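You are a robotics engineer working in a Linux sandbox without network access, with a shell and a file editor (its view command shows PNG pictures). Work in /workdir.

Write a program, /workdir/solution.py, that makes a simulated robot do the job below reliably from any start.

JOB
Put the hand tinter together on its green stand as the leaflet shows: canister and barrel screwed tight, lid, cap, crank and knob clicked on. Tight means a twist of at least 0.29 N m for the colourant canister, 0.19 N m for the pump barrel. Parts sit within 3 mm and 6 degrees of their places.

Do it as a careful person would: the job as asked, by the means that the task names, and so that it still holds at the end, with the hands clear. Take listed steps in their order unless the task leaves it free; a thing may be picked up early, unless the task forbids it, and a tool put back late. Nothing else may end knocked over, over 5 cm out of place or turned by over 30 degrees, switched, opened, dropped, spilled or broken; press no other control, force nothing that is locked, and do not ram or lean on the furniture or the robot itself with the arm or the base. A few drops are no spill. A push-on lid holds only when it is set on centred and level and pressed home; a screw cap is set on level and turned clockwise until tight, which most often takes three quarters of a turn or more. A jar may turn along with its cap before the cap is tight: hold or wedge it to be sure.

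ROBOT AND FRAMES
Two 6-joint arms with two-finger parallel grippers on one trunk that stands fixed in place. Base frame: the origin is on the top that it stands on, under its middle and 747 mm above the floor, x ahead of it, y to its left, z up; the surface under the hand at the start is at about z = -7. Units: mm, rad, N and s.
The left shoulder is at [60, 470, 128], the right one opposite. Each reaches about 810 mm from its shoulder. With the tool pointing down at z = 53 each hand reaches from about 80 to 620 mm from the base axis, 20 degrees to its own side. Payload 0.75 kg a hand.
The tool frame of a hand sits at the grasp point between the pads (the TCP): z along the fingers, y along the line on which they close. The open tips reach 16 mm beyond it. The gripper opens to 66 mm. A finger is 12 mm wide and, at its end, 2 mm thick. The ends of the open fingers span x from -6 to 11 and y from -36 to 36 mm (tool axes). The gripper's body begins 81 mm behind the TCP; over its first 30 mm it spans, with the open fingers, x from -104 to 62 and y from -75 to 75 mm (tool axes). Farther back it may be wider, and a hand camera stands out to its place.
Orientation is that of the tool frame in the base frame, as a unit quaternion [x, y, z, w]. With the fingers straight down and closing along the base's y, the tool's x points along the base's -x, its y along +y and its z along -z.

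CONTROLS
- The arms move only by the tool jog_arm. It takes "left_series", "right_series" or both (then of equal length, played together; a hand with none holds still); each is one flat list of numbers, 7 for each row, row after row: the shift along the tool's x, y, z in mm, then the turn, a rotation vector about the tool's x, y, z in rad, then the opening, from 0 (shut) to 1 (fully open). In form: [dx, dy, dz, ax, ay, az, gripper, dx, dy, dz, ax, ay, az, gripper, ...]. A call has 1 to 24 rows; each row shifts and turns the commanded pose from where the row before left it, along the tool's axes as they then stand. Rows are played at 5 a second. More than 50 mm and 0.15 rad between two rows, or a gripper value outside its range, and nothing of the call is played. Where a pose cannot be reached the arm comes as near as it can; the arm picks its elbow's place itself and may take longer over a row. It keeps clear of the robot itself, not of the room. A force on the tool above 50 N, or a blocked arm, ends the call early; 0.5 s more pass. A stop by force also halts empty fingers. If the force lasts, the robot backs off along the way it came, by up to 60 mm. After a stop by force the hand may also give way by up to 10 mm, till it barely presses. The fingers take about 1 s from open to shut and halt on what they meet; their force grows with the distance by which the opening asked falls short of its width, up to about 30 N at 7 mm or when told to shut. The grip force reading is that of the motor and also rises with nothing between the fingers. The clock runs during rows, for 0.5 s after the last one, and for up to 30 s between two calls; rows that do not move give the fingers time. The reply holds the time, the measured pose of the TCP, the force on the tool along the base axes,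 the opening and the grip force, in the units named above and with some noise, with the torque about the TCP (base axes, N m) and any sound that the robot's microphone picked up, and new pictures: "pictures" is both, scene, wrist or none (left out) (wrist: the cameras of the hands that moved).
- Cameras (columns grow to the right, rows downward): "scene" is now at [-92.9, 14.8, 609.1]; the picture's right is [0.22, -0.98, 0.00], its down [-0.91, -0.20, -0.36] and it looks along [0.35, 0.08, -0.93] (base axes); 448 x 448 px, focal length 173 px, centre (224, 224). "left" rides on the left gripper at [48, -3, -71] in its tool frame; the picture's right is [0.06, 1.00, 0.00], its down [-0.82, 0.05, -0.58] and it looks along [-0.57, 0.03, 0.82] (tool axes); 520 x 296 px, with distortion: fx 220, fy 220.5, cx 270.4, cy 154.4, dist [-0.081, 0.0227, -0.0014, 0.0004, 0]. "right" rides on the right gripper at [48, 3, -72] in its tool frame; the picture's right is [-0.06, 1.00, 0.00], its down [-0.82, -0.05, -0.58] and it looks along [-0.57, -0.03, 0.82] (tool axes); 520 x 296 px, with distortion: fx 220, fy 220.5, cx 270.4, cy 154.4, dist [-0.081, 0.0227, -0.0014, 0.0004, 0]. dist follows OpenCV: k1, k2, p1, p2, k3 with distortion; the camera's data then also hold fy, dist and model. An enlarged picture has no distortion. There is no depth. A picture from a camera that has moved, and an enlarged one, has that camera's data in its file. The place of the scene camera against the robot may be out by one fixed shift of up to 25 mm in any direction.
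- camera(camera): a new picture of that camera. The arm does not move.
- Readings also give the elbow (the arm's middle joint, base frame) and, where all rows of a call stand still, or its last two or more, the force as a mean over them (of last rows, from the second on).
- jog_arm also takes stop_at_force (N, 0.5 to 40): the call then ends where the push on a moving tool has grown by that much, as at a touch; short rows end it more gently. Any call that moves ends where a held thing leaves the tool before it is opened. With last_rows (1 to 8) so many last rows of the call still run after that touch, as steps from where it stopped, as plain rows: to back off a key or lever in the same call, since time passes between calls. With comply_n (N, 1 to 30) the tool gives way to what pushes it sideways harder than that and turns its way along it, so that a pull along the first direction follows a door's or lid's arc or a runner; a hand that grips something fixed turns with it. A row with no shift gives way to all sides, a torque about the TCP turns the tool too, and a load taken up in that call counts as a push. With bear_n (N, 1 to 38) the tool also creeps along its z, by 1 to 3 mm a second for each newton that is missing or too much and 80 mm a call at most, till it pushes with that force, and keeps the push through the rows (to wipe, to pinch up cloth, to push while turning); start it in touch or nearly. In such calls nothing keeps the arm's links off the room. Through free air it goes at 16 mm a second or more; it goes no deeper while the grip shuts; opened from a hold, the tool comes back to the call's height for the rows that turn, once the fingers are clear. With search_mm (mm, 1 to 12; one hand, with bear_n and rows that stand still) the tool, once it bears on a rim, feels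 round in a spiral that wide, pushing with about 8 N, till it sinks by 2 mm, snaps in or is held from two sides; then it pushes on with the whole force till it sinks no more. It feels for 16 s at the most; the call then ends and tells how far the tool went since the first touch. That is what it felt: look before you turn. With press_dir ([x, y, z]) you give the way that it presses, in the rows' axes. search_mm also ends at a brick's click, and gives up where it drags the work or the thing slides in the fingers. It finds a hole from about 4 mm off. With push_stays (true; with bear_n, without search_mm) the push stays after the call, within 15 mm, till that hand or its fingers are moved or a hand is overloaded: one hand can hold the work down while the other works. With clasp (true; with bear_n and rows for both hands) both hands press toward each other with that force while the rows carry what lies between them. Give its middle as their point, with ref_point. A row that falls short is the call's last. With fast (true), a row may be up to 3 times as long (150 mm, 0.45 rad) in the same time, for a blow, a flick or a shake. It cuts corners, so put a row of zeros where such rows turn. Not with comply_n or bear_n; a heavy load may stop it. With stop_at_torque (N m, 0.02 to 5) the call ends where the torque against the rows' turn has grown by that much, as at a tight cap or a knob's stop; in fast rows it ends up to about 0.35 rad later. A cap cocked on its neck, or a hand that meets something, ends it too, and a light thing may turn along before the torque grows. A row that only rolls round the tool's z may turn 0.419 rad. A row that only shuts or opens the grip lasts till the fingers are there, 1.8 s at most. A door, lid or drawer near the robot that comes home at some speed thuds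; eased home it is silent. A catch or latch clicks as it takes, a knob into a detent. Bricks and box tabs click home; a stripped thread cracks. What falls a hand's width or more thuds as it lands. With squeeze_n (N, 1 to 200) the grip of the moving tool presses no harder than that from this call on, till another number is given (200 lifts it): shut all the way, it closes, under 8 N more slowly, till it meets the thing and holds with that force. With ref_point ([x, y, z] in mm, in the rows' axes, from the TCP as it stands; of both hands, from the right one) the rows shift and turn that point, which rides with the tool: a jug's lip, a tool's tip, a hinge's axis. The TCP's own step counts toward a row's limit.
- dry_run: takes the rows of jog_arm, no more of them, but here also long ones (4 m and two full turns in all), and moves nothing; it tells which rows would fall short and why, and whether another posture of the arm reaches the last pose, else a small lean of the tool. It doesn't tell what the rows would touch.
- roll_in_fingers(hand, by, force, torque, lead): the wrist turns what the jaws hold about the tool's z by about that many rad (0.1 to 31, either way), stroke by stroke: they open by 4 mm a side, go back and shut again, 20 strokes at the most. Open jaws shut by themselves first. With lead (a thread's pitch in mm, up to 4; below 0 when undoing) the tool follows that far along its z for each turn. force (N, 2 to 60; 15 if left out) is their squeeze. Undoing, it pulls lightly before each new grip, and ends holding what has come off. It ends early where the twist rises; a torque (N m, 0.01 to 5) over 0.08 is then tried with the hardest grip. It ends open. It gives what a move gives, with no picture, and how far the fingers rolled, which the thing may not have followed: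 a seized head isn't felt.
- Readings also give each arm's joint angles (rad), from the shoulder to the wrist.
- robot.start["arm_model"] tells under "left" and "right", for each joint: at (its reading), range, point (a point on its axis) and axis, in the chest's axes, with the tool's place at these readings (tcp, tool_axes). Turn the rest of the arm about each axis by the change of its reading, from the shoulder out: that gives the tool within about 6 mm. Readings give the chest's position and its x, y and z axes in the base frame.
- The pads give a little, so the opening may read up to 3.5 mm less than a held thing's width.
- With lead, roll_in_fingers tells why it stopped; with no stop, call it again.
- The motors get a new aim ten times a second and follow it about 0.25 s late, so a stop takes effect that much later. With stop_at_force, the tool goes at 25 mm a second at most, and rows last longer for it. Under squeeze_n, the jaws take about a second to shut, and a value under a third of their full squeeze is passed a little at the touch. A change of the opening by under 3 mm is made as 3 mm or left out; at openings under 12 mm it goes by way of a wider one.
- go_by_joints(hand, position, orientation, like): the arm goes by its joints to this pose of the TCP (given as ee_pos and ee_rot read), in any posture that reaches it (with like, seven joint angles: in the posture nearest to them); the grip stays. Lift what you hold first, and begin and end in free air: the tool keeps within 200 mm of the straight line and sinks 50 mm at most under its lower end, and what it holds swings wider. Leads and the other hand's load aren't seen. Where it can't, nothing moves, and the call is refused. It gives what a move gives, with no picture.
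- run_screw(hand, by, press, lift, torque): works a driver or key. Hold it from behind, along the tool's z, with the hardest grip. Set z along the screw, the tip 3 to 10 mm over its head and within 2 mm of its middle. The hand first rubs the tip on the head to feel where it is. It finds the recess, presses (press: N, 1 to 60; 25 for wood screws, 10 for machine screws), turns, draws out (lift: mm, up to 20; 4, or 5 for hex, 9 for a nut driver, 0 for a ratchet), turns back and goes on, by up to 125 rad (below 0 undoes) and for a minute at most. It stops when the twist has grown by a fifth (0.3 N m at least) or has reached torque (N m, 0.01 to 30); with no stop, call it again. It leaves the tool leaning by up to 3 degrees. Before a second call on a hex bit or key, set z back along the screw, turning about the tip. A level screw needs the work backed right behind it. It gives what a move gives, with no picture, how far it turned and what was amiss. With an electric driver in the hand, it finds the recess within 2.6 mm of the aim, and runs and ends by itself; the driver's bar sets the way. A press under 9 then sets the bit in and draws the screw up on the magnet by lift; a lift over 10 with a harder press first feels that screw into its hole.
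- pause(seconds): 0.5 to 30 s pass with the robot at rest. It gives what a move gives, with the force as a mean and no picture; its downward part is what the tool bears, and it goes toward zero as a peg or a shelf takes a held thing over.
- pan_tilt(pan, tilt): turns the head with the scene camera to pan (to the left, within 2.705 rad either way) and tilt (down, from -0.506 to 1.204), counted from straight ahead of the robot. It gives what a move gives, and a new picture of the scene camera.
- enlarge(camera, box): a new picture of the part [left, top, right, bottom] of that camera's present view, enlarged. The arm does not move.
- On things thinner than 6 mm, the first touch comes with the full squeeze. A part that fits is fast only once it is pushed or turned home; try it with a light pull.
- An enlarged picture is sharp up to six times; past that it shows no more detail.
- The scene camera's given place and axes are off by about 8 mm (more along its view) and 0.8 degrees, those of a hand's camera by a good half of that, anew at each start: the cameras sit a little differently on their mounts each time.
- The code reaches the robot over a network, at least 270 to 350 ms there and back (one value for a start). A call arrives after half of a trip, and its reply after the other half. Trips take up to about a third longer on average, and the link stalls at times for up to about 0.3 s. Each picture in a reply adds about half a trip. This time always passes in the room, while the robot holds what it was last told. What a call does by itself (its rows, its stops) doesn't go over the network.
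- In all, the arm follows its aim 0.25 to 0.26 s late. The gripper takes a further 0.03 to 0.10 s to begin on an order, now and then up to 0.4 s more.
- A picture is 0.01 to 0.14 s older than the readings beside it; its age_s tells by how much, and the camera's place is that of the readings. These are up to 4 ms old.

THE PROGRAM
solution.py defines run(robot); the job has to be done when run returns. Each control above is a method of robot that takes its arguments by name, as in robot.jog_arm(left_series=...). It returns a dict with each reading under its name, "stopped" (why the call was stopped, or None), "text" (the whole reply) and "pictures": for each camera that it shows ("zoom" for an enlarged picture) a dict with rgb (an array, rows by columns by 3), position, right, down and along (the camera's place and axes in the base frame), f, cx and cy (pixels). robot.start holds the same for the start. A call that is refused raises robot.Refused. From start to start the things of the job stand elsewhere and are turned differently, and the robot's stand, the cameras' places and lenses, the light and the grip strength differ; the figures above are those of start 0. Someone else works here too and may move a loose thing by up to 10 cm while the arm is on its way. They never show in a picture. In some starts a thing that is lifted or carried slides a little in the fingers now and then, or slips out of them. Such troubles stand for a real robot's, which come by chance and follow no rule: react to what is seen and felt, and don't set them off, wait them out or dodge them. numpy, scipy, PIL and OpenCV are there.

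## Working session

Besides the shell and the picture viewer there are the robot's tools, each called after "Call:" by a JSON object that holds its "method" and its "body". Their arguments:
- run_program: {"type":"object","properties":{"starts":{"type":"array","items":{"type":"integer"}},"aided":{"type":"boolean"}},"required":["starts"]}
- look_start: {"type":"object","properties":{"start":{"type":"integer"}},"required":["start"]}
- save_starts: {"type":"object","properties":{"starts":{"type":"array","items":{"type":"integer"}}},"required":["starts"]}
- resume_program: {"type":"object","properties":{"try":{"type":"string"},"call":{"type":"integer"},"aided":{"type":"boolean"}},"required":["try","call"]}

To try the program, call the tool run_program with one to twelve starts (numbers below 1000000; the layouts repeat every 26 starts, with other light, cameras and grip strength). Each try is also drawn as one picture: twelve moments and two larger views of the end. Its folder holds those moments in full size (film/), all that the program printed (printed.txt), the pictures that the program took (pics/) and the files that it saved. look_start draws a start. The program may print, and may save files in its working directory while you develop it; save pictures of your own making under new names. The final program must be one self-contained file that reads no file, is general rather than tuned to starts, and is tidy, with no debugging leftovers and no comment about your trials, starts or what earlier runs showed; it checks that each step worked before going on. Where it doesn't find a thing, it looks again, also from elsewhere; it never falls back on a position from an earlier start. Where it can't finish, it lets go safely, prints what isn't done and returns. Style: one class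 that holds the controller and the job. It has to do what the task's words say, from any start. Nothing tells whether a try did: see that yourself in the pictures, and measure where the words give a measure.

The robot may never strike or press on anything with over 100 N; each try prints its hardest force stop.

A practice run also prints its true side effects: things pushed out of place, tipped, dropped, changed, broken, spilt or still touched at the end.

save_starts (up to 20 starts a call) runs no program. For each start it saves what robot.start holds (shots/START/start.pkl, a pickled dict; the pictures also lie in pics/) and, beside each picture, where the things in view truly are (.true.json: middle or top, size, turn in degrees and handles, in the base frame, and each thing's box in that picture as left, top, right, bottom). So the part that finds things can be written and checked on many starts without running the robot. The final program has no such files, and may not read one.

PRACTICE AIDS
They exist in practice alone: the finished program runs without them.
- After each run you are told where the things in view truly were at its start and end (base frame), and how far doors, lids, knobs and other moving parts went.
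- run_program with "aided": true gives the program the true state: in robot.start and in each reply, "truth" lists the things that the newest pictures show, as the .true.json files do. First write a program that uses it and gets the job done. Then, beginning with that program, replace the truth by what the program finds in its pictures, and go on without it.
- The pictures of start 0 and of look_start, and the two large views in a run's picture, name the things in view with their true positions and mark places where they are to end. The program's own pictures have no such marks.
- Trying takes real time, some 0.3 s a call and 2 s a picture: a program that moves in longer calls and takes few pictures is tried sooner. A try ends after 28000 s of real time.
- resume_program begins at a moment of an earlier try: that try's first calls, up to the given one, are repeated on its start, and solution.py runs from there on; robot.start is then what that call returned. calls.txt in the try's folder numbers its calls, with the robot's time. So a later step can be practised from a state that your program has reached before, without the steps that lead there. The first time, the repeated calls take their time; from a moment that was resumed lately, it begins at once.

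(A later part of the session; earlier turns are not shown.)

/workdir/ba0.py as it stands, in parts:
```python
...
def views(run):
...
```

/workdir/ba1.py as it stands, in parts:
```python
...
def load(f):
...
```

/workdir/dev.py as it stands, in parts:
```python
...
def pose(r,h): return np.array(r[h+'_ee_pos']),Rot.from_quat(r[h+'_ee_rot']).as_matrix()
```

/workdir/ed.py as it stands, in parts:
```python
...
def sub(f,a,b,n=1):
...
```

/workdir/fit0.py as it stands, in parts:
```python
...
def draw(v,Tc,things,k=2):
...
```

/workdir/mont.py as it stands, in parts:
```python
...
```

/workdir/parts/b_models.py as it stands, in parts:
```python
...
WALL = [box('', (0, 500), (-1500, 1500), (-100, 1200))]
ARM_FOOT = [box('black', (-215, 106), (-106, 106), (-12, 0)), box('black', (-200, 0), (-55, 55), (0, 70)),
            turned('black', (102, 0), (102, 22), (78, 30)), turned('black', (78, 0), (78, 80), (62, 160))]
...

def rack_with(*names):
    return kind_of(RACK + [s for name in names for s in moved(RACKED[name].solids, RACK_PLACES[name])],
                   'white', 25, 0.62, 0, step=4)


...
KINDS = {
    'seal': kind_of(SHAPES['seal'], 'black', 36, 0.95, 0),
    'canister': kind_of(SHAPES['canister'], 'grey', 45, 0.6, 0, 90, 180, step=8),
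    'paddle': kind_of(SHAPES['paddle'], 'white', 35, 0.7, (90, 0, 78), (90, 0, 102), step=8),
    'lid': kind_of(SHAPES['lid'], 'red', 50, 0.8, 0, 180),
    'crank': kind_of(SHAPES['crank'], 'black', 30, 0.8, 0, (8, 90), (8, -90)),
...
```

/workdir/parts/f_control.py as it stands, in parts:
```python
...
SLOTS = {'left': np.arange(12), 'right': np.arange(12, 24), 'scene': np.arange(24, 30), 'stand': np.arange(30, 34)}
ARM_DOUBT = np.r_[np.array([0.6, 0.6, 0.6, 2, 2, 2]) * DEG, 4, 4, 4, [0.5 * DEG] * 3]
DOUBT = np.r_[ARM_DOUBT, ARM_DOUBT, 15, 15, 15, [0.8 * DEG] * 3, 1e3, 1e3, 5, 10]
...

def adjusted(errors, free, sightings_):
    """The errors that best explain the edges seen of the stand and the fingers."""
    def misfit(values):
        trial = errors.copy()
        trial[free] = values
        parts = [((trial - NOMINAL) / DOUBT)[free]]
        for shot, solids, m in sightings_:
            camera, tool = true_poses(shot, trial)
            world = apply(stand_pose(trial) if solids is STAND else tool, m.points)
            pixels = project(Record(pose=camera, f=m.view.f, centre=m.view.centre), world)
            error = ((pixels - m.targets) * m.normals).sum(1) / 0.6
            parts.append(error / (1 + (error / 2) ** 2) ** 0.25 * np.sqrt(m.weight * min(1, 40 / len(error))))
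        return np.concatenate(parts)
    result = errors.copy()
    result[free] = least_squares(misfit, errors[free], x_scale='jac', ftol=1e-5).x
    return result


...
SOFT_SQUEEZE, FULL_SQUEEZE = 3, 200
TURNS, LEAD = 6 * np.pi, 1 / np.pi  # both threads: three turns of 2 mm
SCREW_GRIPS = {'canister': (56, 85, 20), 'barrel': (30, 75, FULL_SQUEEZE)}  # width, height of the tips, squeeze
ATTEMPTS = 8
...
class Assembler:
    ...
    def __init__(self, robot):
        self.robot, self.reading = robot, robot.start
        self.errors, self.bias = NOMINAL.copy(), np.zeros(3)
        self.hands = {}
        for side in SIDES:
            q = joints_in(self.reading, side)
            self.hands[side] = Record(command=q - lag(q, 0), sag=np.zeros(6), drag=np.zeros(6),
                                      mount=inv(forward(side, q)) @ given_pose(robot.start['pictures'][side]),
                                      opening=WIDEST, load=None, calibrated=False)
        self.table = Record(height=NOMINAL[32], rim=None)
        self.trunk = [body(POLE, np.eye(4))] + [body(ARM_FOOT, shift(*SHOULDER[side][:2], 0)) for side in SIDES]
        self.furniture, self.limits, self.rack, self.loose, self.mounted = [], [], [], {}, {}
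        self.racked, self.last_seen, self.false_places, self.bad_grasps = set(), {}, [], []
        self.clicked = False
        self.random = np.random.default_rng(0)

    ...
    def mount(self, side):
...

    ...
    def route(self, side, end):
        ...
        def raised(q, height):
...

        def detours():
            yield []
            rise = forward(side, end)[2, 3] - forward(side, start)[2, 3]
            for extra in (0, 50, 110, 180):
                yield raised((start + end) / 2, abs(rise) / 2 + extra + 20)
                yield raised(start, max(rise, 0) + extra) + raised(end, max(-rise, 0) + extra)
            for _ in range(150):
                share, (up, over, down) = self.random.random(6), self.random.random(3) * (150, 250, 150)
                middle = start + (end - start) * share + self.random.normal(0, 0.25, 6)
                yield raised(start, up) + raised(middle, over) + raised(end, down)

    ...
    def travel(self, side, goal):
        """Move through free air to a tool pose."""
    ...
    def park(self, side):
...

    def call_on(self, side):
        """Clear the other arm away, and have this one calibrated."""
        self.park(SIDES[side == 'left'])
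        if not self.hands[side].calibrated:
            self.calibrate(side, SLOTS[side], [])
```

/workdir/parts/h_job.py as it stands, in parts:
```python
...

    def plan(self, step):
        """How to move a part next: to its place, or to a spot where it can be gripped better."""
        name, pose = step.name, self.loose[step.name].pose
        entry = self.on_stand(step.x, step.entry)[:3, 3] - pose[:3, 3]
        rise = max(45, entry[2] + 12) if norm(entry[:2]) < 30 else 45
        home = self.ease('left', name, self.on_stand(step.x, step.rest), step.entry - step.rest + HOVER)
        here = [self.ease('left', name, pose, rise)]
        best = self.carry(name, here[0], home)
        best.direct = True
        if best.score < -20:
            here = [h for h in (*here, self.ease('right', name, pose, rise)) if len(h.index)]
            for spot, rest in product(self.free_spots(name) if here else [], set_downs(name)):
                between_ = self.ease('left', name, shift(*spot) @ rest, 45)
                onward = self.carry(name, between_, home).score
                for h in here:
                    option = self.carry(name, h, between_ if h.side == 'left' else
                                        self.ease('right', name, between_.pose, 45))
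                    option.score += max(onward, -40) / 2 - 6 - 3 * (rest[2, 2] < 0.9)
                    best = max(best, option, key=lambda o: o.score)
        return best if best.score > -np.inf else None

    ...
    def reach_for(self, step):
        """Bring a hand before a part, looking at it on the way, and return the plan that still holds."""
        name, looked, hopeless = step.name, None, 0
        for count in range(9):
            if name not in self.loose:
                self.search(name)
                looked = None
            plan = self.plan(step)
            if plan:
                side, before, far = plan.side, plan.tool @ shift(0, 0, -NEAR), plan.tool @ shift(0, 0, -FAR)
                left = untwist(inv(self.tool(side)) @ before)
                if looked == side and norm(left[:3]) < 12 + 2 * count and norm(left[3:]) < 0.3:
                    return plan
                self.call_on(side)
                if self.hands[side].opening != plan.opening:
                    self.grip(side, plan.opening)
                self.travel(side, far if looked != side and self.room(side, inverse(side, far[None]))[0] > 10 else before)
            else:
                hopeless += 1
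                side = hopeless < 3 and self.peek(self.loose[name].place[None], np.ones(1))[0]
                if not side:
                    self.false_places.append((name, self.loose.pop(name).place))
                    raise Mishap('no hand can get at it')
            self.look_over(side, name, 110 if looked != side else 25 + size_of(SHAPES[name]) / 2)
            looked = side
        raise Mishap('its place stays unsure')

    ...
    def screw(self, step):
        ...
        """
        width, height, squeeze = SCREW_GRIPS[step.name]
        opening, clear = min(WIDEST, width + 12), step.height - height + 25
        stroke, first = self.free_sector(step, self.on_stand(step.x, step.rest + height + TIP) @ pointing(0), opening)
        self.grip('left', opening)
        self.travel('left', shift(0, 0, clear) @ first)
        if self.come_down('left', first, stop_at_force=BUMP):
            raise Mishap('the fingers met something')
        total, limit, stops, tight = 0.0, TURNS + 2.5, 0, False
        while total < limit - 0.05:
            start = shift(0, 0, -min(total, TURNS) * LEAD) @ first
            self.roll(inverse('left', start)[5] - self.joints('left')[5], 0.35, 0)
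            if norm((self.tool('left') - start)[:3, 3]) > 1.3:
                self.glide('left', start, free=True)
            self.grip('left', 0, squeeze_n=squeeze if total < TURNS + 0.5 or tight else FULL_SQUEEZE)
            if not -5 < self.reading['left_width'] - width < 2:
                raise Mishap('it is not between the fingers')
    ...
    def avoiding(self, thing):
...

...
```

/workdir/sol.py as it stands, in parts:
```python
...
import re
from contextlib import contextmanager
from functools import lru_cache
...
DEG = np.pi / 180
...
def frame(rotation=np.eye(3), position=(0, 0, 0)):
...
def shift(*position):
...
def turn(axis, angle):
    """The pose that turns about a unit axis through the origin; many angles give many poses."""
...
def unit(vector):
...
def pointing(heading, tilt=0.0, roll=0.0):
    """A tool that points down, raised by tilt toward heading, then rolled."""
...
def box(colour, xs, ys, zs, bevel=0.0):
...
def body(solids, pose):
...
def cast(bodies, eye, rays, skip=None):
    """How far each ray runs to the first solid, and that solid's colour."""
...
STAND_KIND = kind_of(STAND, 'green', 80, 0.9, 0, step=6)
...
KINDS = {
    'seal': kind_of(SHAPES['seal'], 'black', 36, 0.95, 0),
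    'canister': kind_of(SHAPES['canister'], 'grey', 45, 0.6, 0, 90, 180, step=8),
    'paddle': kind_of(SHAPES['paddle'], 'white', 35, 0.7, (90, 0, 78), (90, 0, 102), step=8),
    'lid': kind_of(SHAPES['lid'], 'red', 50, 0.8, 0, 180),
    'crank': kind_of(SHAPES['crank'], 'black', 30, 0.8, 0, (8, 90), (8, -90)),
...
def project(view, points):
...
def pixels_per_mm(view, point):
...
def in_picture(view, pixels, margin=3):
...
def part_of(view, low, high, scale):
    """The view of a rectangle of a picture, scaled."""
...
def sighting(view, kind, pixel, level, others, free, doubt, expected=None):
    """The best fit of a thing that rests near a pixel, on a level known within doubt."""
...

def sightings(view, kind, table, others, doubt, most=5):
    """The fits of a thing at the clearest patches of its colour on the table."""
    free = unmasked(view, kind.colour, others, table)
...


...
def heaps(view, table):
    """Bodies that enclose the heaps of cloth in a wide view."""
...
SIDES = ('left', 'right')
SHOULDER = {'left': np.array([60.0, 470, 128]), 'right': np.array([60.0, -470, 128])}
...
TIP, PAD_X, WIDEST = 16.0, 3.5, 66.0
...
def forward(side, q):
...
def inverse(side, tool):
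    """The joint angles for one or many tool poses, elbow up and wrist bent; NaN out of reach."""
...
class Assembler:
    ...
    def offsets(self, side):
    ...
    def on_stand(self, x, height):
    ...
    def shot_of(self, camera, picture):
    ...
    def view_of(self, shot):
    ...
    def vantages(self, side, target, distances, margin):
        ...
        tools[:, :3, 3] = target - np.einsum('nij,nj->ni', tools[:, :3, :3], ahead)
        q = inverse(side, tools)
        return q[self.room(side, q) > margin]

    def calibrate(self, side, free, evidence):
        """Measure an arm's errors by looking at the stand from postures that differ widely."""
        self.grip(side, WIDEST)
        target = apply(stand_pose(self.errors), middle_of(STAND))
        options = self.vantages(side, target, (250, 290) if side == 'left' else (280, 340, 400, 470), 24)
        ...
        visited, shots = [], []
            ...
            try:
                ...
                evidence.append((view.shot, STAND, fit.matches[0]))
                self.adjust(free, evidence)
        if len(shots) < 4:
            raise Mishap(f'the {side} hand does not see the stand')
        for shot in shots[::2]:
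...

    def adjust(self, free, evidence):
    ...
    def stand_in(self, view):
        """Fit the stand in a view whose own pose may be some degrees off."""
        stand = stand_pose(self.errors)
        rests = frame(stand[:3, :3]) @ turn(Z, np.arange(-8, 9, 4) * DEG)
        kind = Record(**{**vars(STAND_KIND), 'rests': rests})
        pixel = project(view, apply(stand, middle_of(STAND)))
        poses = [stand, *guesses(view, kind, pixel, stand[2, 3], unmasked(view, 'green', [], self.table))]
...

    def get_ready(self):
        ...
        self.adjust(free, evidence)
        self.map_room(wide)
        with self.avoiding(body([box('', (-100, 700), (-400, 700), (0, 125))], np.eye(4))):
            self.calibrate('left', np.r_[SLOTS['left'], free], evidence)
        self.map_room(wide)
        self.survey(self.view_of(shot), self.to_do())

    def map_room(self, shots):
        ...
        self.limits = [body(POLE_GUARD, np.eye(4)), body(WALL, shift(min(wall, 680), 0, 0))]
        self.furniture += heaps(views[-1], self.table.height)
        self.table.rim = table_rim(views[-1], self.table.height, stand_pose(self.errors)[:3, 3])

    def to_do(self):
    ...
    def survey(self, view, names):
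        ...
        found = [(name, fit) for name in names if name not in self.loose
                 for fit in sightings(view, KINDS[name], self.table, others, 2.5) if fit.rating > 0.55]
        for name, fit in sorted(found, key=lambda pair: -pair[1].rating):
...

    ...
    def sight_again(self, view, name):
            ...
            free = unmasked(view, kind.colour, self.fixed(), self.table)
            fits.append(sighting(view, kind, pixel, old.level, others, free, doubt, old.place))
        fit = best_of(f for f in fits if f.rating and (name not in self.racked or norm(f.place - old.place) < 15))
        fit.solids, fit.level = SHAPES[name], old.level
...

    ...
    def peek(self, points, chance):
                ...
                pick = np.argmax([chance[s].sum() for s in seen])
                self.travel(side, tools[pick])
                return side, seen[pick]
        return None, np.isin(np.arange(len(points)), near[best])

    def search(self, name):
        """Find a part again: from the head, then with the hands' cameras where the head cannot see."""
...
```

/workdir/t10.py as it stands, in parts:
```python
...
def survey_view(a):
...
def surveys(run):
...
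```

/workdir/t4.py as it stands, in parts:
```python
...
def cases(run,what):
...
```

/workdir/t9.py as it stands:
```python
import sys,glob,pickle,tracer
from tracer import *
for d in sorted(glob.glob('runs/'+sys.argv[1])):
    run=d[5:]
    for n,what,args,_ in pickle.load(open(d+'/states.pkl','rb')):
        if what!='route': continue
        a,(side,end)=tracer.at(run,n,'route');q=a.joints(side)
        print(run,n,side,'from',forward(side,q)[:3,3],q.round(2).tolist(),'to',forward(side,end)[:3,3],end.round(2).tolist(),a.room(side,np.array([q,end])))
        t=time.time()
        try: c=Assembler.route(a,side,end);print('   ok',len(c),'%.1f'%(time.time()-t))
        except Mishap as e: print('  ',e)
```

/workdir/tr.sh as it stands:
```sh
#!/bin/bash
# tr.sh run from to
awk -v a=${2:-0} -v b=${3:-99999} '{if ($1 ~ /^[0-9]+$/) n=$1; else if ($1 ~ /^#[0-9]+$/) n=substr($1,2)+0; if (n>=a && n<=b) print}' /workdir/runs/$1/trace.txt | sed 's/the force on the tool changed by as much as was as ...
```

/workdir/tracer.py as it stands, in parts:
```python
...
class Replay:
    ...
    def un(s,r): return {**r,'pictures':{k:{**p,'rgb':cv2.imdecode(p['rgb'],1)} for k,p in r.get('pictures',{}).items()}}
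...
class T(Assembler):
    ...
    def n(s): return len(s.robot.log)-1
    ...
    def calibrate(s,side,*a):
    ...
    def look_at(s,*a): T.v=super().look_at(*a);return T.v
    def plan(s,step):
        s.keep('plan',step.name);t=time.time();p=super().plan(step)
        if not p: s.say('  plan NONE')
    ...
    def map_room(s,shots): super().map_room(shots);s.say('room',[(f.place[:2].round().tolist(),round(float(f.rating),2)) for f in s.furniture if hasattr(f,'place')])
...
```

View /tmp/m.jpg

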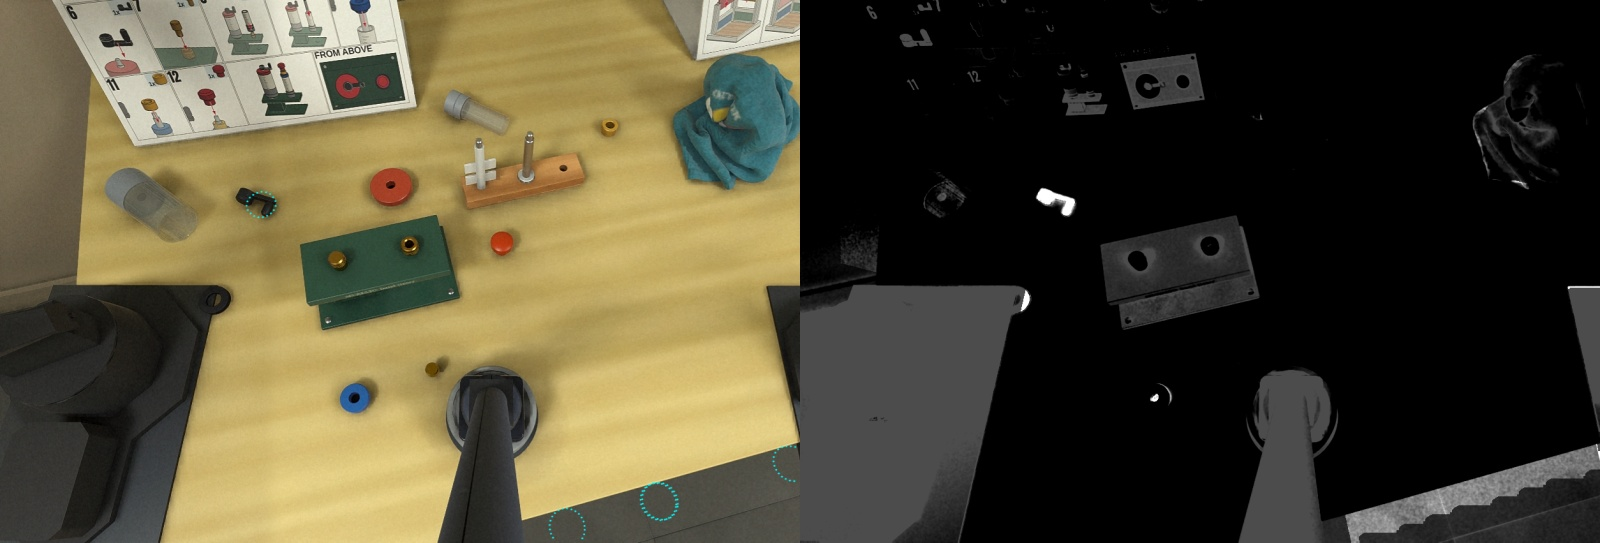

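```bash
cd /workdir && python3 - <<'E'
from t10 import *
ims=[]
for a,names in surveys('040_start5'):
    v=survey_view(a);p=project(v,np.array([146,361,0.]));k=pixels_per_mm(v,np.array([146,361,0.]))
    if in_picture(v,p,10) and a.n() not in (50,65) and len(ims)<6 and (v.shot.camera!='scene' or a.n()==42):
        s=part_of(v,p-45*k,p+45*k,240/(90*k));im=s.cut(v.rgb);ims.append(cv2.resize(np.uint8(255*(im/255)**.55)[...,::-1],(240,240)));print(a.n(),k)
cv2.imwrite('/tmp/m.jpg',np.hstack(ims))
import json
for f in sorted(glob.glob('shots/*/pics/*scene*.true.json')):
    for t in json.load(open(f)) if isinstance(json.load(open(f)),list) else json.load(open(f)).get('things',[]):
        c=np.array(t.get('centre',t.get('middle',[0,0,0])))
        if norm(c[:2]-[60,470])<200: print(f.split('/')[1],t['name'],c,round(norm(c[:2]-[60,470])))
E
```

```text
42 1.202706215772368
86 0.676836645399291
95 0.6421768526917595
127 0.6798141448815944
161 0.7695749164082849
177 0.800573411904462
0 stirring crank [167. 374.   1.] 144
11 stirring crank [195. 375.   8.] 165
12 canister lid [153. 316.   3.] 180
2 canister lid [ 93. 336.   4.] 138
2 stirring crank [206. 360.   4.] 183
26 stirring crank [167. 374.   1.] 144
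28 canister lid [ 93. 336.   4.] 138
28 stirring crank [206. 360.   4.] 183
30 stirring crank [226. 392.   4.] 183
31 canister seal [146. 361.   1.] 139
32 stirring crank [222. 451.  -1.] 163
33 canister lid [ 42. 306.   1.] 165
34 colourant canister [ 62. 271.  20.] 199
35 canister lid [141. 308.   0.] 181
37 stirring crank [195. 375.   8.] 165
38 canister lid [153. 316.   3.] 180
4 stirring crank [226. 392.   4.] 183
5 canister seal [146. 361.   1.] 139
52 stirring crank [167. 375.   1.] 143
54 canister lid [ 93. 336.   4.] 138
54 stirring crank [206. 360.   4.] 183
56 stirring crank [226. 392.   4.] 183
57 canister seal [146. 361.   1.] 139
58 stirring crank [222. 451.  -1.] 163
6 stirring crank [221. 451.  -1.] 162
7 canister lid [ 42. 306.   1.] 165
8 colourant canister [ 62. 271.  20.] 199
9 canister lid [142. 308.   0.] 182
```

View /tmp/m.jpg

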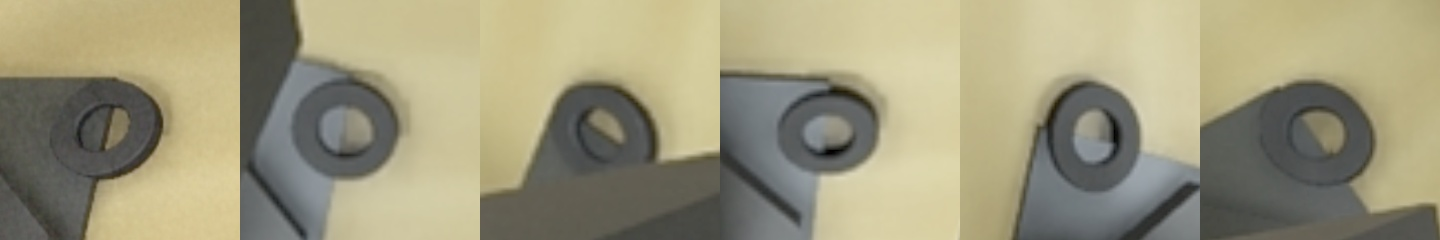

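```bash
cd /workdir && ./tr.sh 040_start0 270 320 | grep -v "survey scene" ; python3 mont.py /tmp/m.jpg 3 1 $(ls runs/040_start0/v0{29,30,31}*_{look,survey}.jpg 2>/dev/null | tail -4)
```

```text
 271 t472 settle 4 [-0.8 -0.7 -5.8] [ 0.9 -1.1 -6. ]
 #273 heard: snap F [-2.7, 3.8, 18.7] Tz -0.05 w 28.9 {'bear_n': 15}
 276 t478 base s0.70 sh0.25 [ 0.3 -0.5 0.2]
 276 t478 inspect True r1.09 s0.86 sh0.94 [-0.4 -0.4 0.4] [ 0. 0.4 -1.2] T [1. 3.] yaw-5 tilt0 foot178
 276 t478 STEP crank 568s
 276 t478 search crank
 301 t512 survey left {'crank': None}
 305 t523 survey left {'crank': 0.82}
 305 t523 plan left via [314.9 406.5] z0.0 -43.5 1.8s
 308 t531 look crank r0.84 moved [-1.9 -2.1 -1.1] tilt 90 sunk -0.4
 308 t531 plan left via [314.9 406.5] z0.0 -44.6 1.8s
 310 t535 look crank r0.84 moved [-0.3 0.5 0.1] tilt 90 sunk -0.3
 310 t535 plan left via [314.9 406.5] z0.0 -44.1 2.0s
 317 t550 take left score -44.1 slant 110 site 11 w 21.1 [176. 391.5 16.2]
 319 t553 load r0.79 sh0.81 [-0.5 0.2 1.7] [-0.3 -3.3 -2.7]
```

View /tmp/m.jpg

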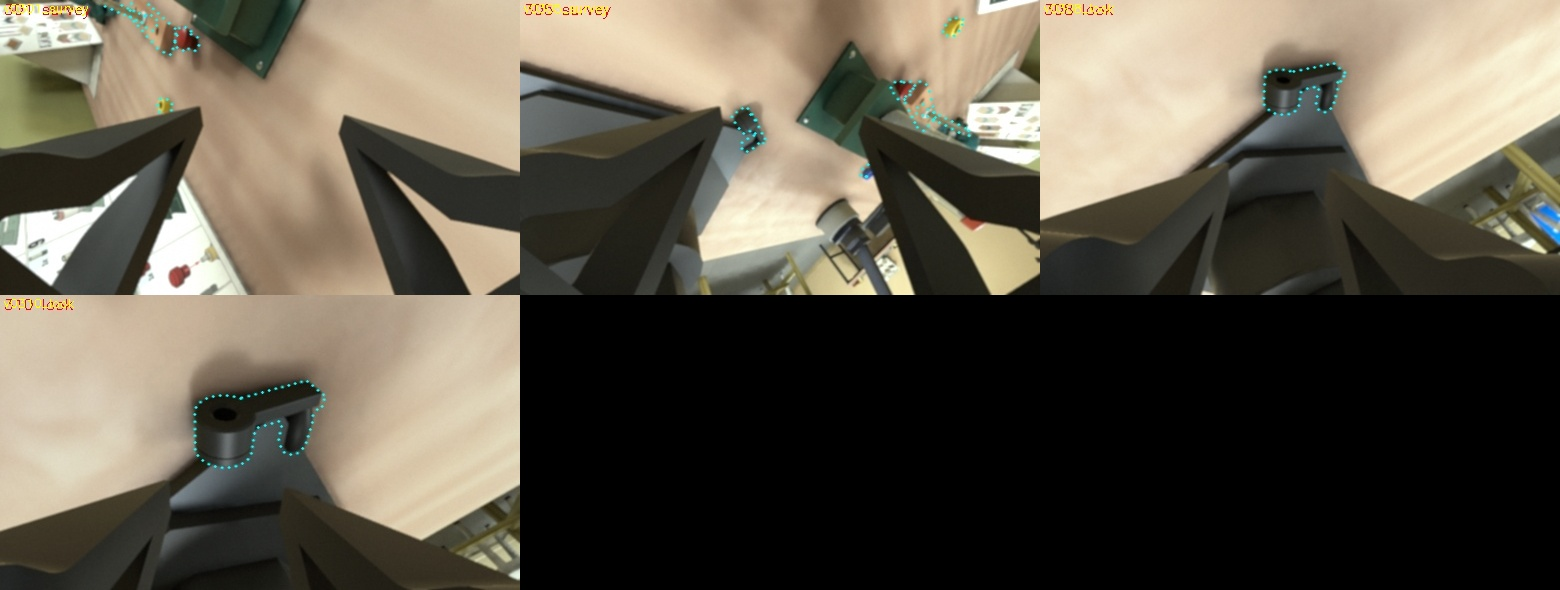

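```bash
cd /workdir && python3 t7.py 040_start2:381,387,556; ./tr.sh 040_start2 335 395 | cut -c1-150
```

```text
040_start2 381 barrel r0.15 s0.13 a0.10 c0.24 sh1.0 [-1.  1. -0.] | r0.20 s0.14 a0.10 c0.41 sh1.0 [ 4.  1. -0.] | r0.27 s0.17 a0.16 c0.38 sh1.0 [1. 5. 0.] | r0.11 s0.11 a0.10 c0.16 sh1.0 [-4. -0. -0.] | r0.08 s0.09 a0.06 c0.18 sh1.0 [ 0. -3. -0.] | r0.88 s0.55 a0.54 c0.75 sh1.0 [ 9. 16.  1.] | r0.36 s0.21 a0.23 c0.72 sh0.8 [48.  6. -0.] | r0.39 s0.25 a0.24 c0.67 sh1.0 [ -2. -33.   0.]
040_start2 387 barrel r0.12 s0.16 a0.13 c0.05 sh1.0 [ 1.  1. -1.] | r0.07 s0.12 a0.10 c-0.00 sh1.0 [ 4.  1. -1.] | r0.12 s0.16 a0.15 c0.03 sh1.0 [-0.  5. -1.] | r0.19 s0.17 a0.18 c0.17 sh1.0 [-5.  0. -1.] | r0.15 s0.14 a0.14 c0.16 sh1.0 [-0. -6. -0.] | r0.44 s0.27 a0.28 c0.74 sh1.0 [-8. -4. -0.] | r0.38 s0.22 a0.26 c0.62 sh1.0 [17. -7. -0.] | r0.62 s0.48 a0.46 c0.53 sh1.0 [ 17. -72.  -0.]
040_start2 556 barrel r0.13 s0.13 a0.14 c0.11 sh1.0 [-0.  0. -1.] | r0.11 s0.13 a0.13 c0.05 sh1.0 [ 4. -0. -1.] | r0.13 s0.16 a0.13 c0.08 sh1.0 [-0.  5. -1.] | r0.33 s0.21 a0.21 c0.37 sh1.0 [-6. -1. -0.] | r0.17 s0.17 a0.17 c0.14 sh1.0 [-1. -6. -0.] | r0.52 s0.32 a0.33 c0.73 sh1.0 [-7. -6.  0.] | r0.30 s0.17 a0.20 c0.59 sh1.0 [16. -4. -1.] | r0.26 s0.17 a0.26 c0.48 sh1.0 [27. -8. -0.]
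 340 t602 lower 7 [45. 0.6 74.3] ok F [-1.4, 2.3, 8.6]
 344 t606 base s0.88 sh0.31 [-0.4 0.1 0.6]
 344 t606 inspect True r0.91 s0.84 sh0.47 [0.1 0.5 0.5] [-0.2 0.1 -0.4] T [-4. 11.] yaw-133 tilt0 foot74
 344 t606 STEP barrel 729s
 344 t606 plan right via [360. 120.] z1.0 -24.6 3.2s
 376 t698 cal right 8 [ 1.7 1. -0.5 -1.9 -0.4 0.1] [ 2.8 4.1 -11.7] stand [188.7 126.3 -7.5] -85.8
 381 t713 look barrel r0.88 moved [ 9.2 16.2 0.8] tilt 93 sunk 0.7
 381 t713 plan left direct -17.0 0.3s
 387 t733 look barrel r0.62 moved [ 17.4 -72.4 -0.2] tilt 93 sunk 0.5
 387 t733 plan right via [360. 120.] z1.0 -17.8 3.2s
 394 t755 survey right {'barrel': None}
 394 t755 look barrel LOST
 394 t755 search barrel
```

View /tmp/m.jpg

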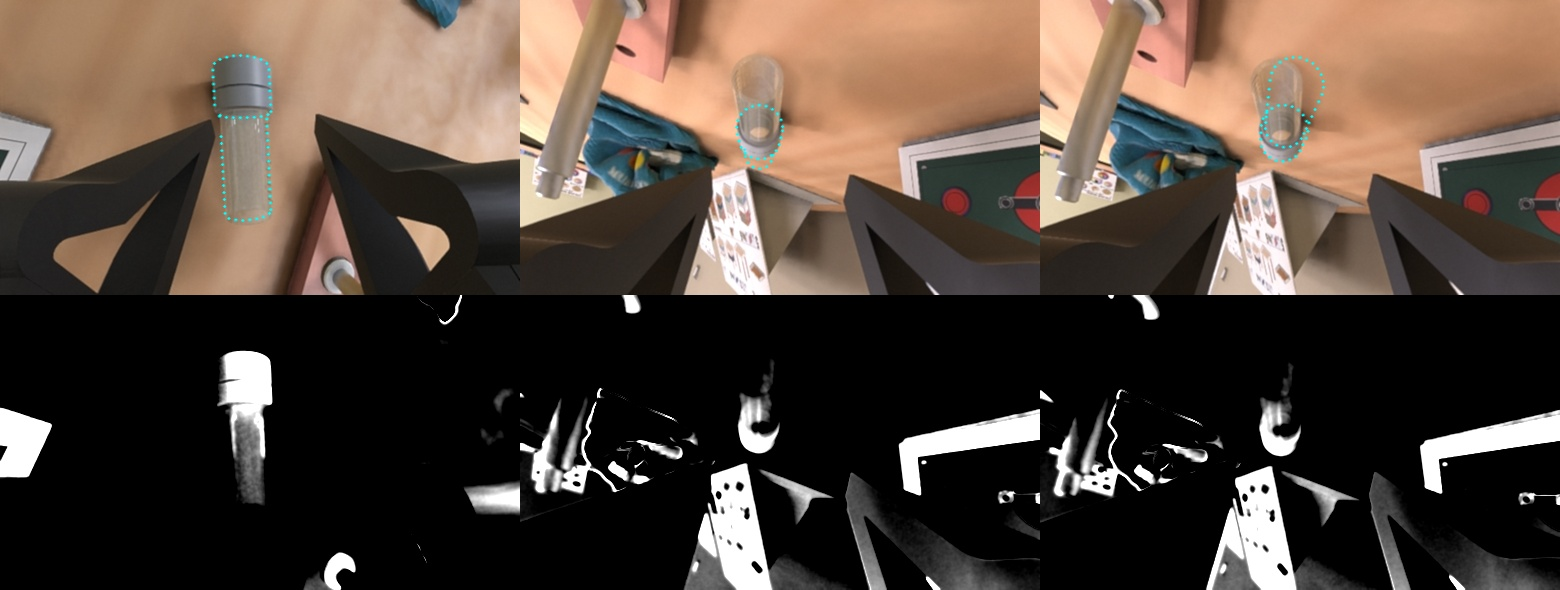

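```bash
cd /workdir && cat > t11.py <<'E'
"""replay the right arm's calibration views"""
from t4 import *
def shots(run,side='right'):
    tr=open(f'runs/{run}/trace.txt').read().split('\n');end=[int(l.split()[0]) for l in tr if ' cal '+side in l]
    if not end: return None,[]
    a=[a for a,_ in cases(run,'plan') if a.n()<end[0]][-1];L=a.robot.r.L;S=[]
    for i in range(a.n()+1,end[0]+1):
        if 'left_ee_pos' in L[i][2]: a.reading=L[i][2]
        if L[i][0]=='enlarge' and L[i][1]['camera']==side: S.append(a.shot_of(side,a.robot.r.un(L[i][2])['pictures']['zoom']))
    return a,S
if __name__=='__main__':
    a,S=shots(sys.argv[1]);ev=[];ims=[]
    for s in S:
        v=a.view_of(s);f=a.stand_in(v);ims.append(draw(v,[f],1,others=False))
        if f.support>.55 and f.shown>.4: ev.append((s,STAND,f.matches[0]));a.adjust(SLOTS['right'],ev)
        e=a.errors[SLOTS['right']];print('%.2f %.2f'%(f.support,f.shown),v.pose[:3,3],e[:6]/DEG,e[6:9],e[9:]/DEG)
    while len(ims)%4: ims.append(0*ims[0])
    im=np.vstack([np.hstack([cv2.resize(x,(400,228)) for x in ims[i:i+4]]) for i in range(0,len(ims),4)]);cv2.imwrite('/tmp/m.jpg',im)
E
python3 t11.py 040_start2
```

```text
0.76 1.00 [ 271.5 -286.8  245.7] [ 0.1 -1.1  0.7 -1.8  0.1 -0.9] [  9.2 -10.   -5.7] [-0.3 -0.2 -0.4]
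0.26 1.00 [-135.5 -159.5  217.5] [ 0.1 -1.1  0.7 -1.8  0.1 -0.9] [  9.2 -10.   -5.7] [-0.3 -0.2 -0.4]
0.82 1.00 [  88.  -296.5  215.5] [ 0.9 -0.5  0.4 -2.2 -1.3 -0.5] [ 14.5  -6.3 -10. ] [ 0.   0.1 -0.2]
0.71 1.00 [227.  -38.5 485.9] [ 1.9 -0.6  1.2 -2.3 -1.3  0.2] [ 9.9  0.4 -8.5] [-0.4 -0.4 -0.4]
0.72 0.91 [231.6 -74.5 240.8] [ 1.9 -0.3  0.7 -2.2 -1.1  0.1] [ 5.9 -2.9 -9.7] [-0.8 -0.1 -0. ]
0.65 1.00 [289.   -4.8 274.5] [ 1.9 -0.4  0.9 -2.2 -1.2  0.1] [ 5.6 -2.9 -9. ] [-0.7 -0.   0. ]
0.74 1.00 [ 49.6 -99.9 431.9] [ 1.9  1.4 -1.  -2.1 -0.3  0.5] [  6.1   2.9 -15.7] [-0.2 -0.1 -0.2]
0.79 1.00 [ 60.3 -70.8 303.8] [ 1.7  0.9 -0.4 -1.9 -0.5  0.2] [  3.4   3.3 -11.8] [0.  0.2 0. ]
0.64 1.00 [166.  113.8 329.5] [ 1.7  1.  -0.5 -1.9 -0.4  0.1] [  2.8   4.1 -11.7] [0.1 0.2 0.1]
```

View /tmp/m.jpg

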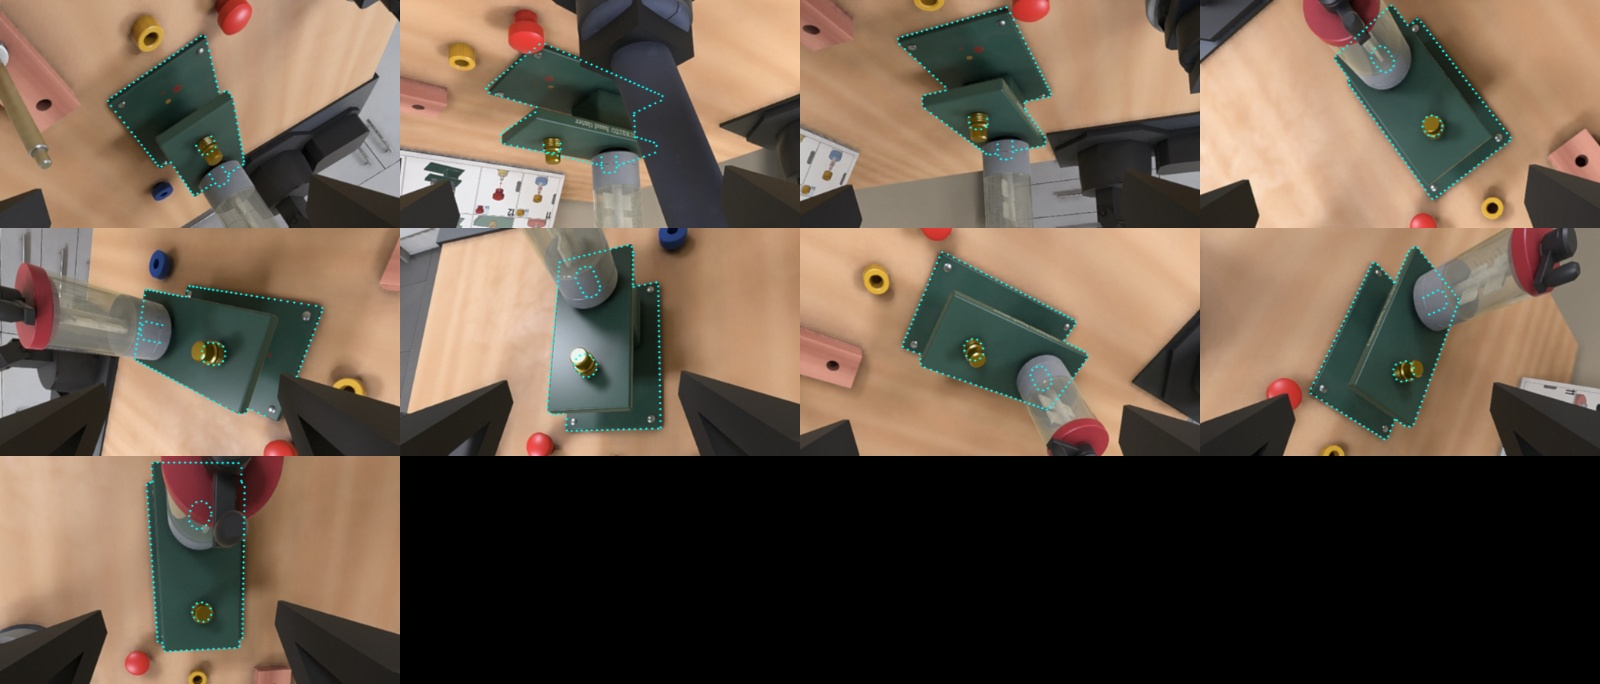

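```bash
cd /workdir && cat > scr.py <<'E'
import sys,glob,re
for f in sorted(x for g in sys.argv[1:] for x in glob.glob(f'runs/{g}/trace.txt')):
    L=open(f).read().split('\n');yaw=None;pend=None
    for l in L:
        if 'STEP' in l: name=l.split()[3]
        m=re.search(r'yaw(-?\d+) tilt\d+ foot(\d+)',l)
        if m:
            if pend and yaw is not None: print(f.split('/')[1],name,'turned %d'%((yaw-int(m[1])+180)%360-180),'foot',foot,m[2],pend)
            yaw=int(m[1]);foot=m[2];pend=None
        if 'screw sum' in l:
            pend=' '.join([l.split()[4],'n%d'%(len(l.split())-5)]+l.split()[-3:])
            if yaw is None: print(f.split('/')[1],name,pend)
E
python3 scr.py '039*' '040*'
```

```text
039_start1 canister turned 3 foot 84 78 19.6 n5 5.8/0.07 1.8/-0.74 0.4/0.52
039_start10 canister turned 7 foot 86 80 19.3 n5 5.8/0.08 1.6/-0.88 0.4/0.62
039_start3 canister turned 19 foot 85 79 19.5 n5 5.8/0.11 1.8/-0.84 0.4/0.96
039_start3 barrel turned 0 foot 77 71 19.2 n23 0.9/0.15 0.3/-0.23 0.4/0.95
039_start4 canister turned -2 foot 84 84 0.0 n0 screw sum 0.0
039_start4 canister turned 8 foot 84 78 19.3 n5 5.8/0.13 1.6/-0.08 0.4/0.80
039_start8 canister turned 5 foot 83 77 19.3 n5 5.8/0.06 1.6/-0.64 0.4/0.13
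040_start0 canister turned 1 foot 85 79 19.4 n5 5.8/0.09 1.7/-0.48 0.4/0.69
040_start0 barrel turned 0 foot 77 71 19.2 n20 1.0/0.08 1.0/0.08 0.4/0.29
040_start1 canister turned -1 foot 85 79 19.5 n5 5.8/0.08 1.8/-0.48 0.4/0.38
040_start1 barrel turned 0 foot 77 71 19.4 n26 0.8/0.25 0.1/-0.24 0.4/0.24
040_start10 canister turned 2 foot 86 80 21.3 n7 0.7/0.10 0.7/0.07 0.4/0.14
040_start10 canister turned 17 foot 80 80 0.8 n4 0.1/-0.73 0.0/-0.12 0.4/0.95
040_start10 barrel turned 0 foot 78 72 19.2 n23 0.9/0.25 0.3/-0.34 0.4/0.76
040_start2 canister turned 3 foot 87 81 19.3 n5 5.8/0.10 1.5/-0.40 0.4/0.83
040_start3 canister turned 8 foot 86 80 19.3 n5 5.8/0.08 1.6/-0.42 0.4/1.05
040_start3 barrel turned 1 foot 78 72 19.3 n23 0.9/0.18 0.3/-0.24 0.4/0.72
040_start4 canister turned 4 foot 84 78 19.3 n5 5.8/0.07 1.6/-0.25 0.4/0.64
040_start4 barrel turned 0 foot 76 70 19.1 n50 0.4/0.20 0.3/-0.33 0.4/0.81
```

```bash
cd /workdir
python3 - <<'E'
from t4 import *
for s in (0,1,3,4,10):
    for a,(name,) in cases(f'040_start{s}','screw'):
        if name!='barrel': continue
        step=[x for x in STEPS if x.name==name][0]
        for h,op in ((75,42),(82,42),(86,42),(88,40)):
            tool=a.on_stand(step.x,step.rest+h+TIP)@pointing(0)
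            q=np.tile(inverse('left',tool),(59,1));q[:,5]=np.linspace(-2.9,2.9,59)+a.offsets('left')[5];tools=forward('left',q)
            room=np.min([a.room('left',inverse('left',shift(0,0,z)@tools),op,name) for z in (-6,0,25)],0)
            print(s,h,''.join('#' if r<0 else str(min(9,int(r))) for r in room))
E
```

```text
0 75 999999999740#################33#########052################
0 82 9999999997620##############02562########4641###############
0 86 9999999999620##############02584#######15741###############
0 88 9999999998520##############124741111111266310#############0
1 75 9999998520###############0250#########330###############003
1 82 9999998740###############1474########2652###############025
1 86 9999999740###############1475100000004852###############025
1 88 9999999631##############013662222222257420##############025
3 75 9999999962#################141#########141#################
3 82 99999999641###############03640#######05630###############1
3 86 99999999841###############03662#######26630###############1
3 88 999999997410##############12573111111137520##############01
4 75 99862#################141#########240#################36999
4 82 998641###############03640#######15630###############256999
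4 86 999741###############03662#######37630###############258999
4 88 9997410#############013573111111148520##############0247999
10 75 9999999963#################041#########141#################
10 82 99999999651###############03650#######04630###############1
10 86 99999999851###############03662#######26630###############1
10 88 999999997420#############0135731111111375310#############02
```

```bash
cd /workdir && cat ed.py && cat > /tmp/e1.py <<'E'
from ed import *
# joint calibration
sub('f_control',"np.array([0.6, 0.6, 0.6, 2, 2, 2])","np.array([1, 0.6, 0.6, 2, 2, 2.5])")
sub('f_control',"opening=WIDEST, load=None, calibrated=False)","opening=WIDEST, load=None)")
sub('f_control','''        """Clear the other arm away, and have this one calibrated."""
        self.park(SIDES[side == 'left'])
        if not self.hands[side].calibrated:
            self.calibrate(side, SLOTS[side], [])
''','''        """Clear the other arm away."""
        self.park(SIDES[side == 'left'])
''')
sub('g_seeing','''    def calibrate(self, side, free, evidence):
        """Measure an arm's errors by looking at the stand from postures that differ widely."""
''','''    def calibrate(self, side, free, evidence):
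        """Measure an arm's errors by looking at the stand from postures that differ widely."""
        self.call_on(side)
''')
sub('g_seeing',"        self.adjust(free, evidence)\n        self.hands[side].calibrated = True\n","        self.adjust(free, evidence)\n")
sub('g_seeing','''        self.map_room(wide)
        with self.avoiding(body([box('', (-100, 700), (-400, 700), (0, 125))], np.eye(4))):
            self.calibrate('left', np.r_[SLOTS['left'], free], evidence)
''','''        for side in SIDES:
            self.map_room(wide)
            free = np.r_[SLOTS[side], free]
            with self.avoiding(body([box('', (-100, 700), (-400, 700), (0, 125))], np.eye(4))):
                self.calibrate(side, free, evidence)
''')
sub('g_seeing','''        q = inverse(side, tools)
        return q[self.room(side, q) > margin]''','''        depth, _ = cast(self.trunk, target, unit((tools @ self.mount(side))[:, :3, 3] - target))
        q = inverse(side, tools[depth > far])
        return q[self.room(side, q) > margin]''')
# plate
sub('b_models',"ARM_FOOT = [box('black', (-215, 106), (-106, 106), (-12, 0)), box('black', (-200, 0), (-55, 55), (0, 70)),",
 "ARM_PLATE = [box('slate', (-215, 106), (-106, 106), (-3, 0))]\nARM_FOOT = [box('black', (-215, 45), (-106, 106), (-12, 0)), box('black', (-200, 0), (-55, 55), (0, 70)),")
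sub('g_seeing',"        self.furniture += heaps(views[-1], self.table.height)\n","        self.furniture += heaps(views[-1], self.table.height)\n        self.furniture += [body(ARM_PLATE, shift(*SHOULDER[side][:2], self.table.height)) for side in SIDES]\n")
sub('d_search',"def sightings(view, kind, table, others, doubt, most=5):","def sightings(view, kind, table, others, doubt, most):")
sub('g_seeing',"for fit in sightings(view, KINDS[name], self.table, others, 2.5) if","for fit in sightings(view, KINDS[name], self.table, others, 2.5, most=9) if")
sub('b_models',"'black', 36, 0.95, 0),","'black', 30, 0.95, 0, 90),")
sub('b_models',"'red', 50, 0.8, 0, 180),","'red', 50, 0.8, 0, 90, 180),")
# route
sub('f_control','''            for _ in range(150):
''','''            for out, up in product((290, 210), (0, 60, 150)):
                tucked = inverse(side, shift(*SHOULDER[side] + (out, 0, 200)) @ pointing(0))
                yield (raised(start, up) + [np.r_[q[0], tucked[1:5], q[5]] for q in (start, end)] + raised(end, up))
            for _ in range(150):
''')
sub('g_seeing','''                self.travel(side, tools[pick])
                return side, seen[pick]
''','''                with suppress(Mishap):
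                    self.travel(side, tools[pick])
                    return side, seen[pick]
''')
sub('a_geometry',"import contextmanager","import contextmanager, suppress")
# hysteresis
sub('h_job','''    def plan(self, step):
        """How to move a part next: to its place, or to a spot where it can be gripped better."""''','''    def plan(self, step, favoured):
        """How to move a part next: to its place, or to a spot where it can be gripped better."""''')
sub('h_job',"        if best.score < -20:\n","        best.score += 10 * (favoured == 'left')\n        if best.score < -20 or favoured == 'right':\n")
sub('h_job',"- 6 - 3 * (rest[2, 2] < 0.9)\n","- 6 - 3 * (rest[2, 2] < 0.9) + 10 * (h.side == favoured)\n")
sub('h_job',"plan = self.plan(step)","plan = self.plan(step, looked)")
sub('g_seeing','''            fits.append(sighting(view, kind, pixel, old.level, others, free, doubt, old.place))
''','''            fits += [sighting(view, k, pixel, old.level, others, free, doubt, old.place)
                     for k in (kind, resting_as(kind, [shift(*-pose[:2, 3], -old.level) @ pose]))]
''')
sub('g_seeing','''        rests = frame(stand[:3, :3]) @ turn(Z, np.arange(-8, 9, 4) * DEG)
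        kind = Record(**{**vars(STAND_KIND), 'rests': rests})
''','''        kind = resting_as(STAND_KIND, frame(stand[:3, :3]) @ turn(Z, np.arange(-8, 9, 4) * DEG))
''')
sub('b_models',"def rack_with(*names):","def resting_as(kind, rests):\n    return Record(**{**vars(kind), 'rests': rests})\n\n\ndef rack_with(*names):")
sub('f_control',"'barrel': (30, 75, FULL_SQUEEZE)","'barrel': (30, 80, FULL_SQUEEZE)")
sub('h_job',"0.0, TURNS + 2.5, 0, False","0.0, TURNS + 4, 0, False")
E
PYTHONPATH=. python3 /tmp/e1.py && sed -i 's/between_/staging/g' parts/h_job.py && sed -i 's/sightings_/evidence/g' parts/f_control.py && sed -i 's/def plan(s,step):/def plan(s,step,fav=None):/; s/p=super().plan(step)/p=super().plan(step,fav)/' tracer.py && ./build.sh && python3 t9.py '040*' | grep -v -B1 "no room" | cut -c1-60; cat t3.py
```

```text
import glob
def sub(f,a,b,n=1):
    f=glob.glob('/workdir/parts/%s_*.py'%f)[0] if len(f)==1 else f
    s=open(f).read();assert s.count(a)==1 or (n==0 and a in s),(f,a,s.count(a));open(f,'w').write(s.replace(a,b))
def meth(f,name,new):
    """replace a whole method/function"""
    import re
    f=glob.glob('/workdir/parts/%s_*.py'%f)[0] if len(f)==1 else f
    s=open(f).read();m=re.search(r'^( *)def %s\(.*\n(?:(?:\1 +.*)?\n)*'%name,s,re.M);assert m,name
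    tail=m.group(0)[len(m.group(0).rstrip('\n')):];open(f,'w').write(s[:m.start()]+(new.strip('\n')+tail if new else '')+s[m.end():])
from tracer import *
T.say=lambda *x:None
a,_=at('036_start8',30,'step');a.racked=set()
for st in STEPS:
    old=a.loose[st.name];out=[]
    R=[r for r in KINDS[st.name].rests];seen=set()
    for r in R:
        k=tuple(r[2,:3].round(1))
        if k in seen: continue
        seen.add(k)
        for yaw in ((0,90,180,270) if abs(r[2,2])<.99 else (0,)):
            P=shift(380,260,a.table.height)@turn(Z,yaw*DEG)@r;ch=[];t=time.time()
            for i in range(4):
                a.note(st.name,Record(solids=old.solids,pose=P,place=apply(P,middle_of(old.solids)),level=0));p=a.plan(st)
                ch.append('%s%.0f'%('D' if p.direct else 'v%.0f:'%np.degrees(np.arccos(p.goal[2,2].clip(-1,1))),p.score) if p else 'XX')
                if not p or p.direct: break
                P=p.goal
            out.append('%.0f/%d %s'%(np.degrees(np.arccos(r[2,2].clip(-1,1))),yaw,'>'.join(ch)))
    print(st.name,' | '.join(out))
    a.loose.pop(st.name,None);a.mounted[st.name]=body(SHAPES[st.name],a.on_stand(st.x,st.home))Traceback (most recent call last):
  File "/tmp/e1.py", line 3, in <module>
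    sub('f_control',"np.array([0.6, 0.6, 0.6, 2, 2, 2])","np.array([1, 0.6, 0.6, 2, 2, 2.5])")
    ~~~^^^^^^^^^^^^^^^^^^^^^^^^^^^^^^^^^^^^^^^^^^^^^^^^^^^^^^^^^^^^^^^^^^^^^^^^^^^^^^^^^^^^^^^
  File "/workdir/ed.py", line 4, in sub
    s=open(f).read();assert s.count(a)==1 or (n==0 and a in s),(f,a,s.count(a));open(f,'w').write(s.replace(a,b))
      ~~~~^^^
FileNotFoundError: [Errno 2] No such file or directory: 'f_control'
```

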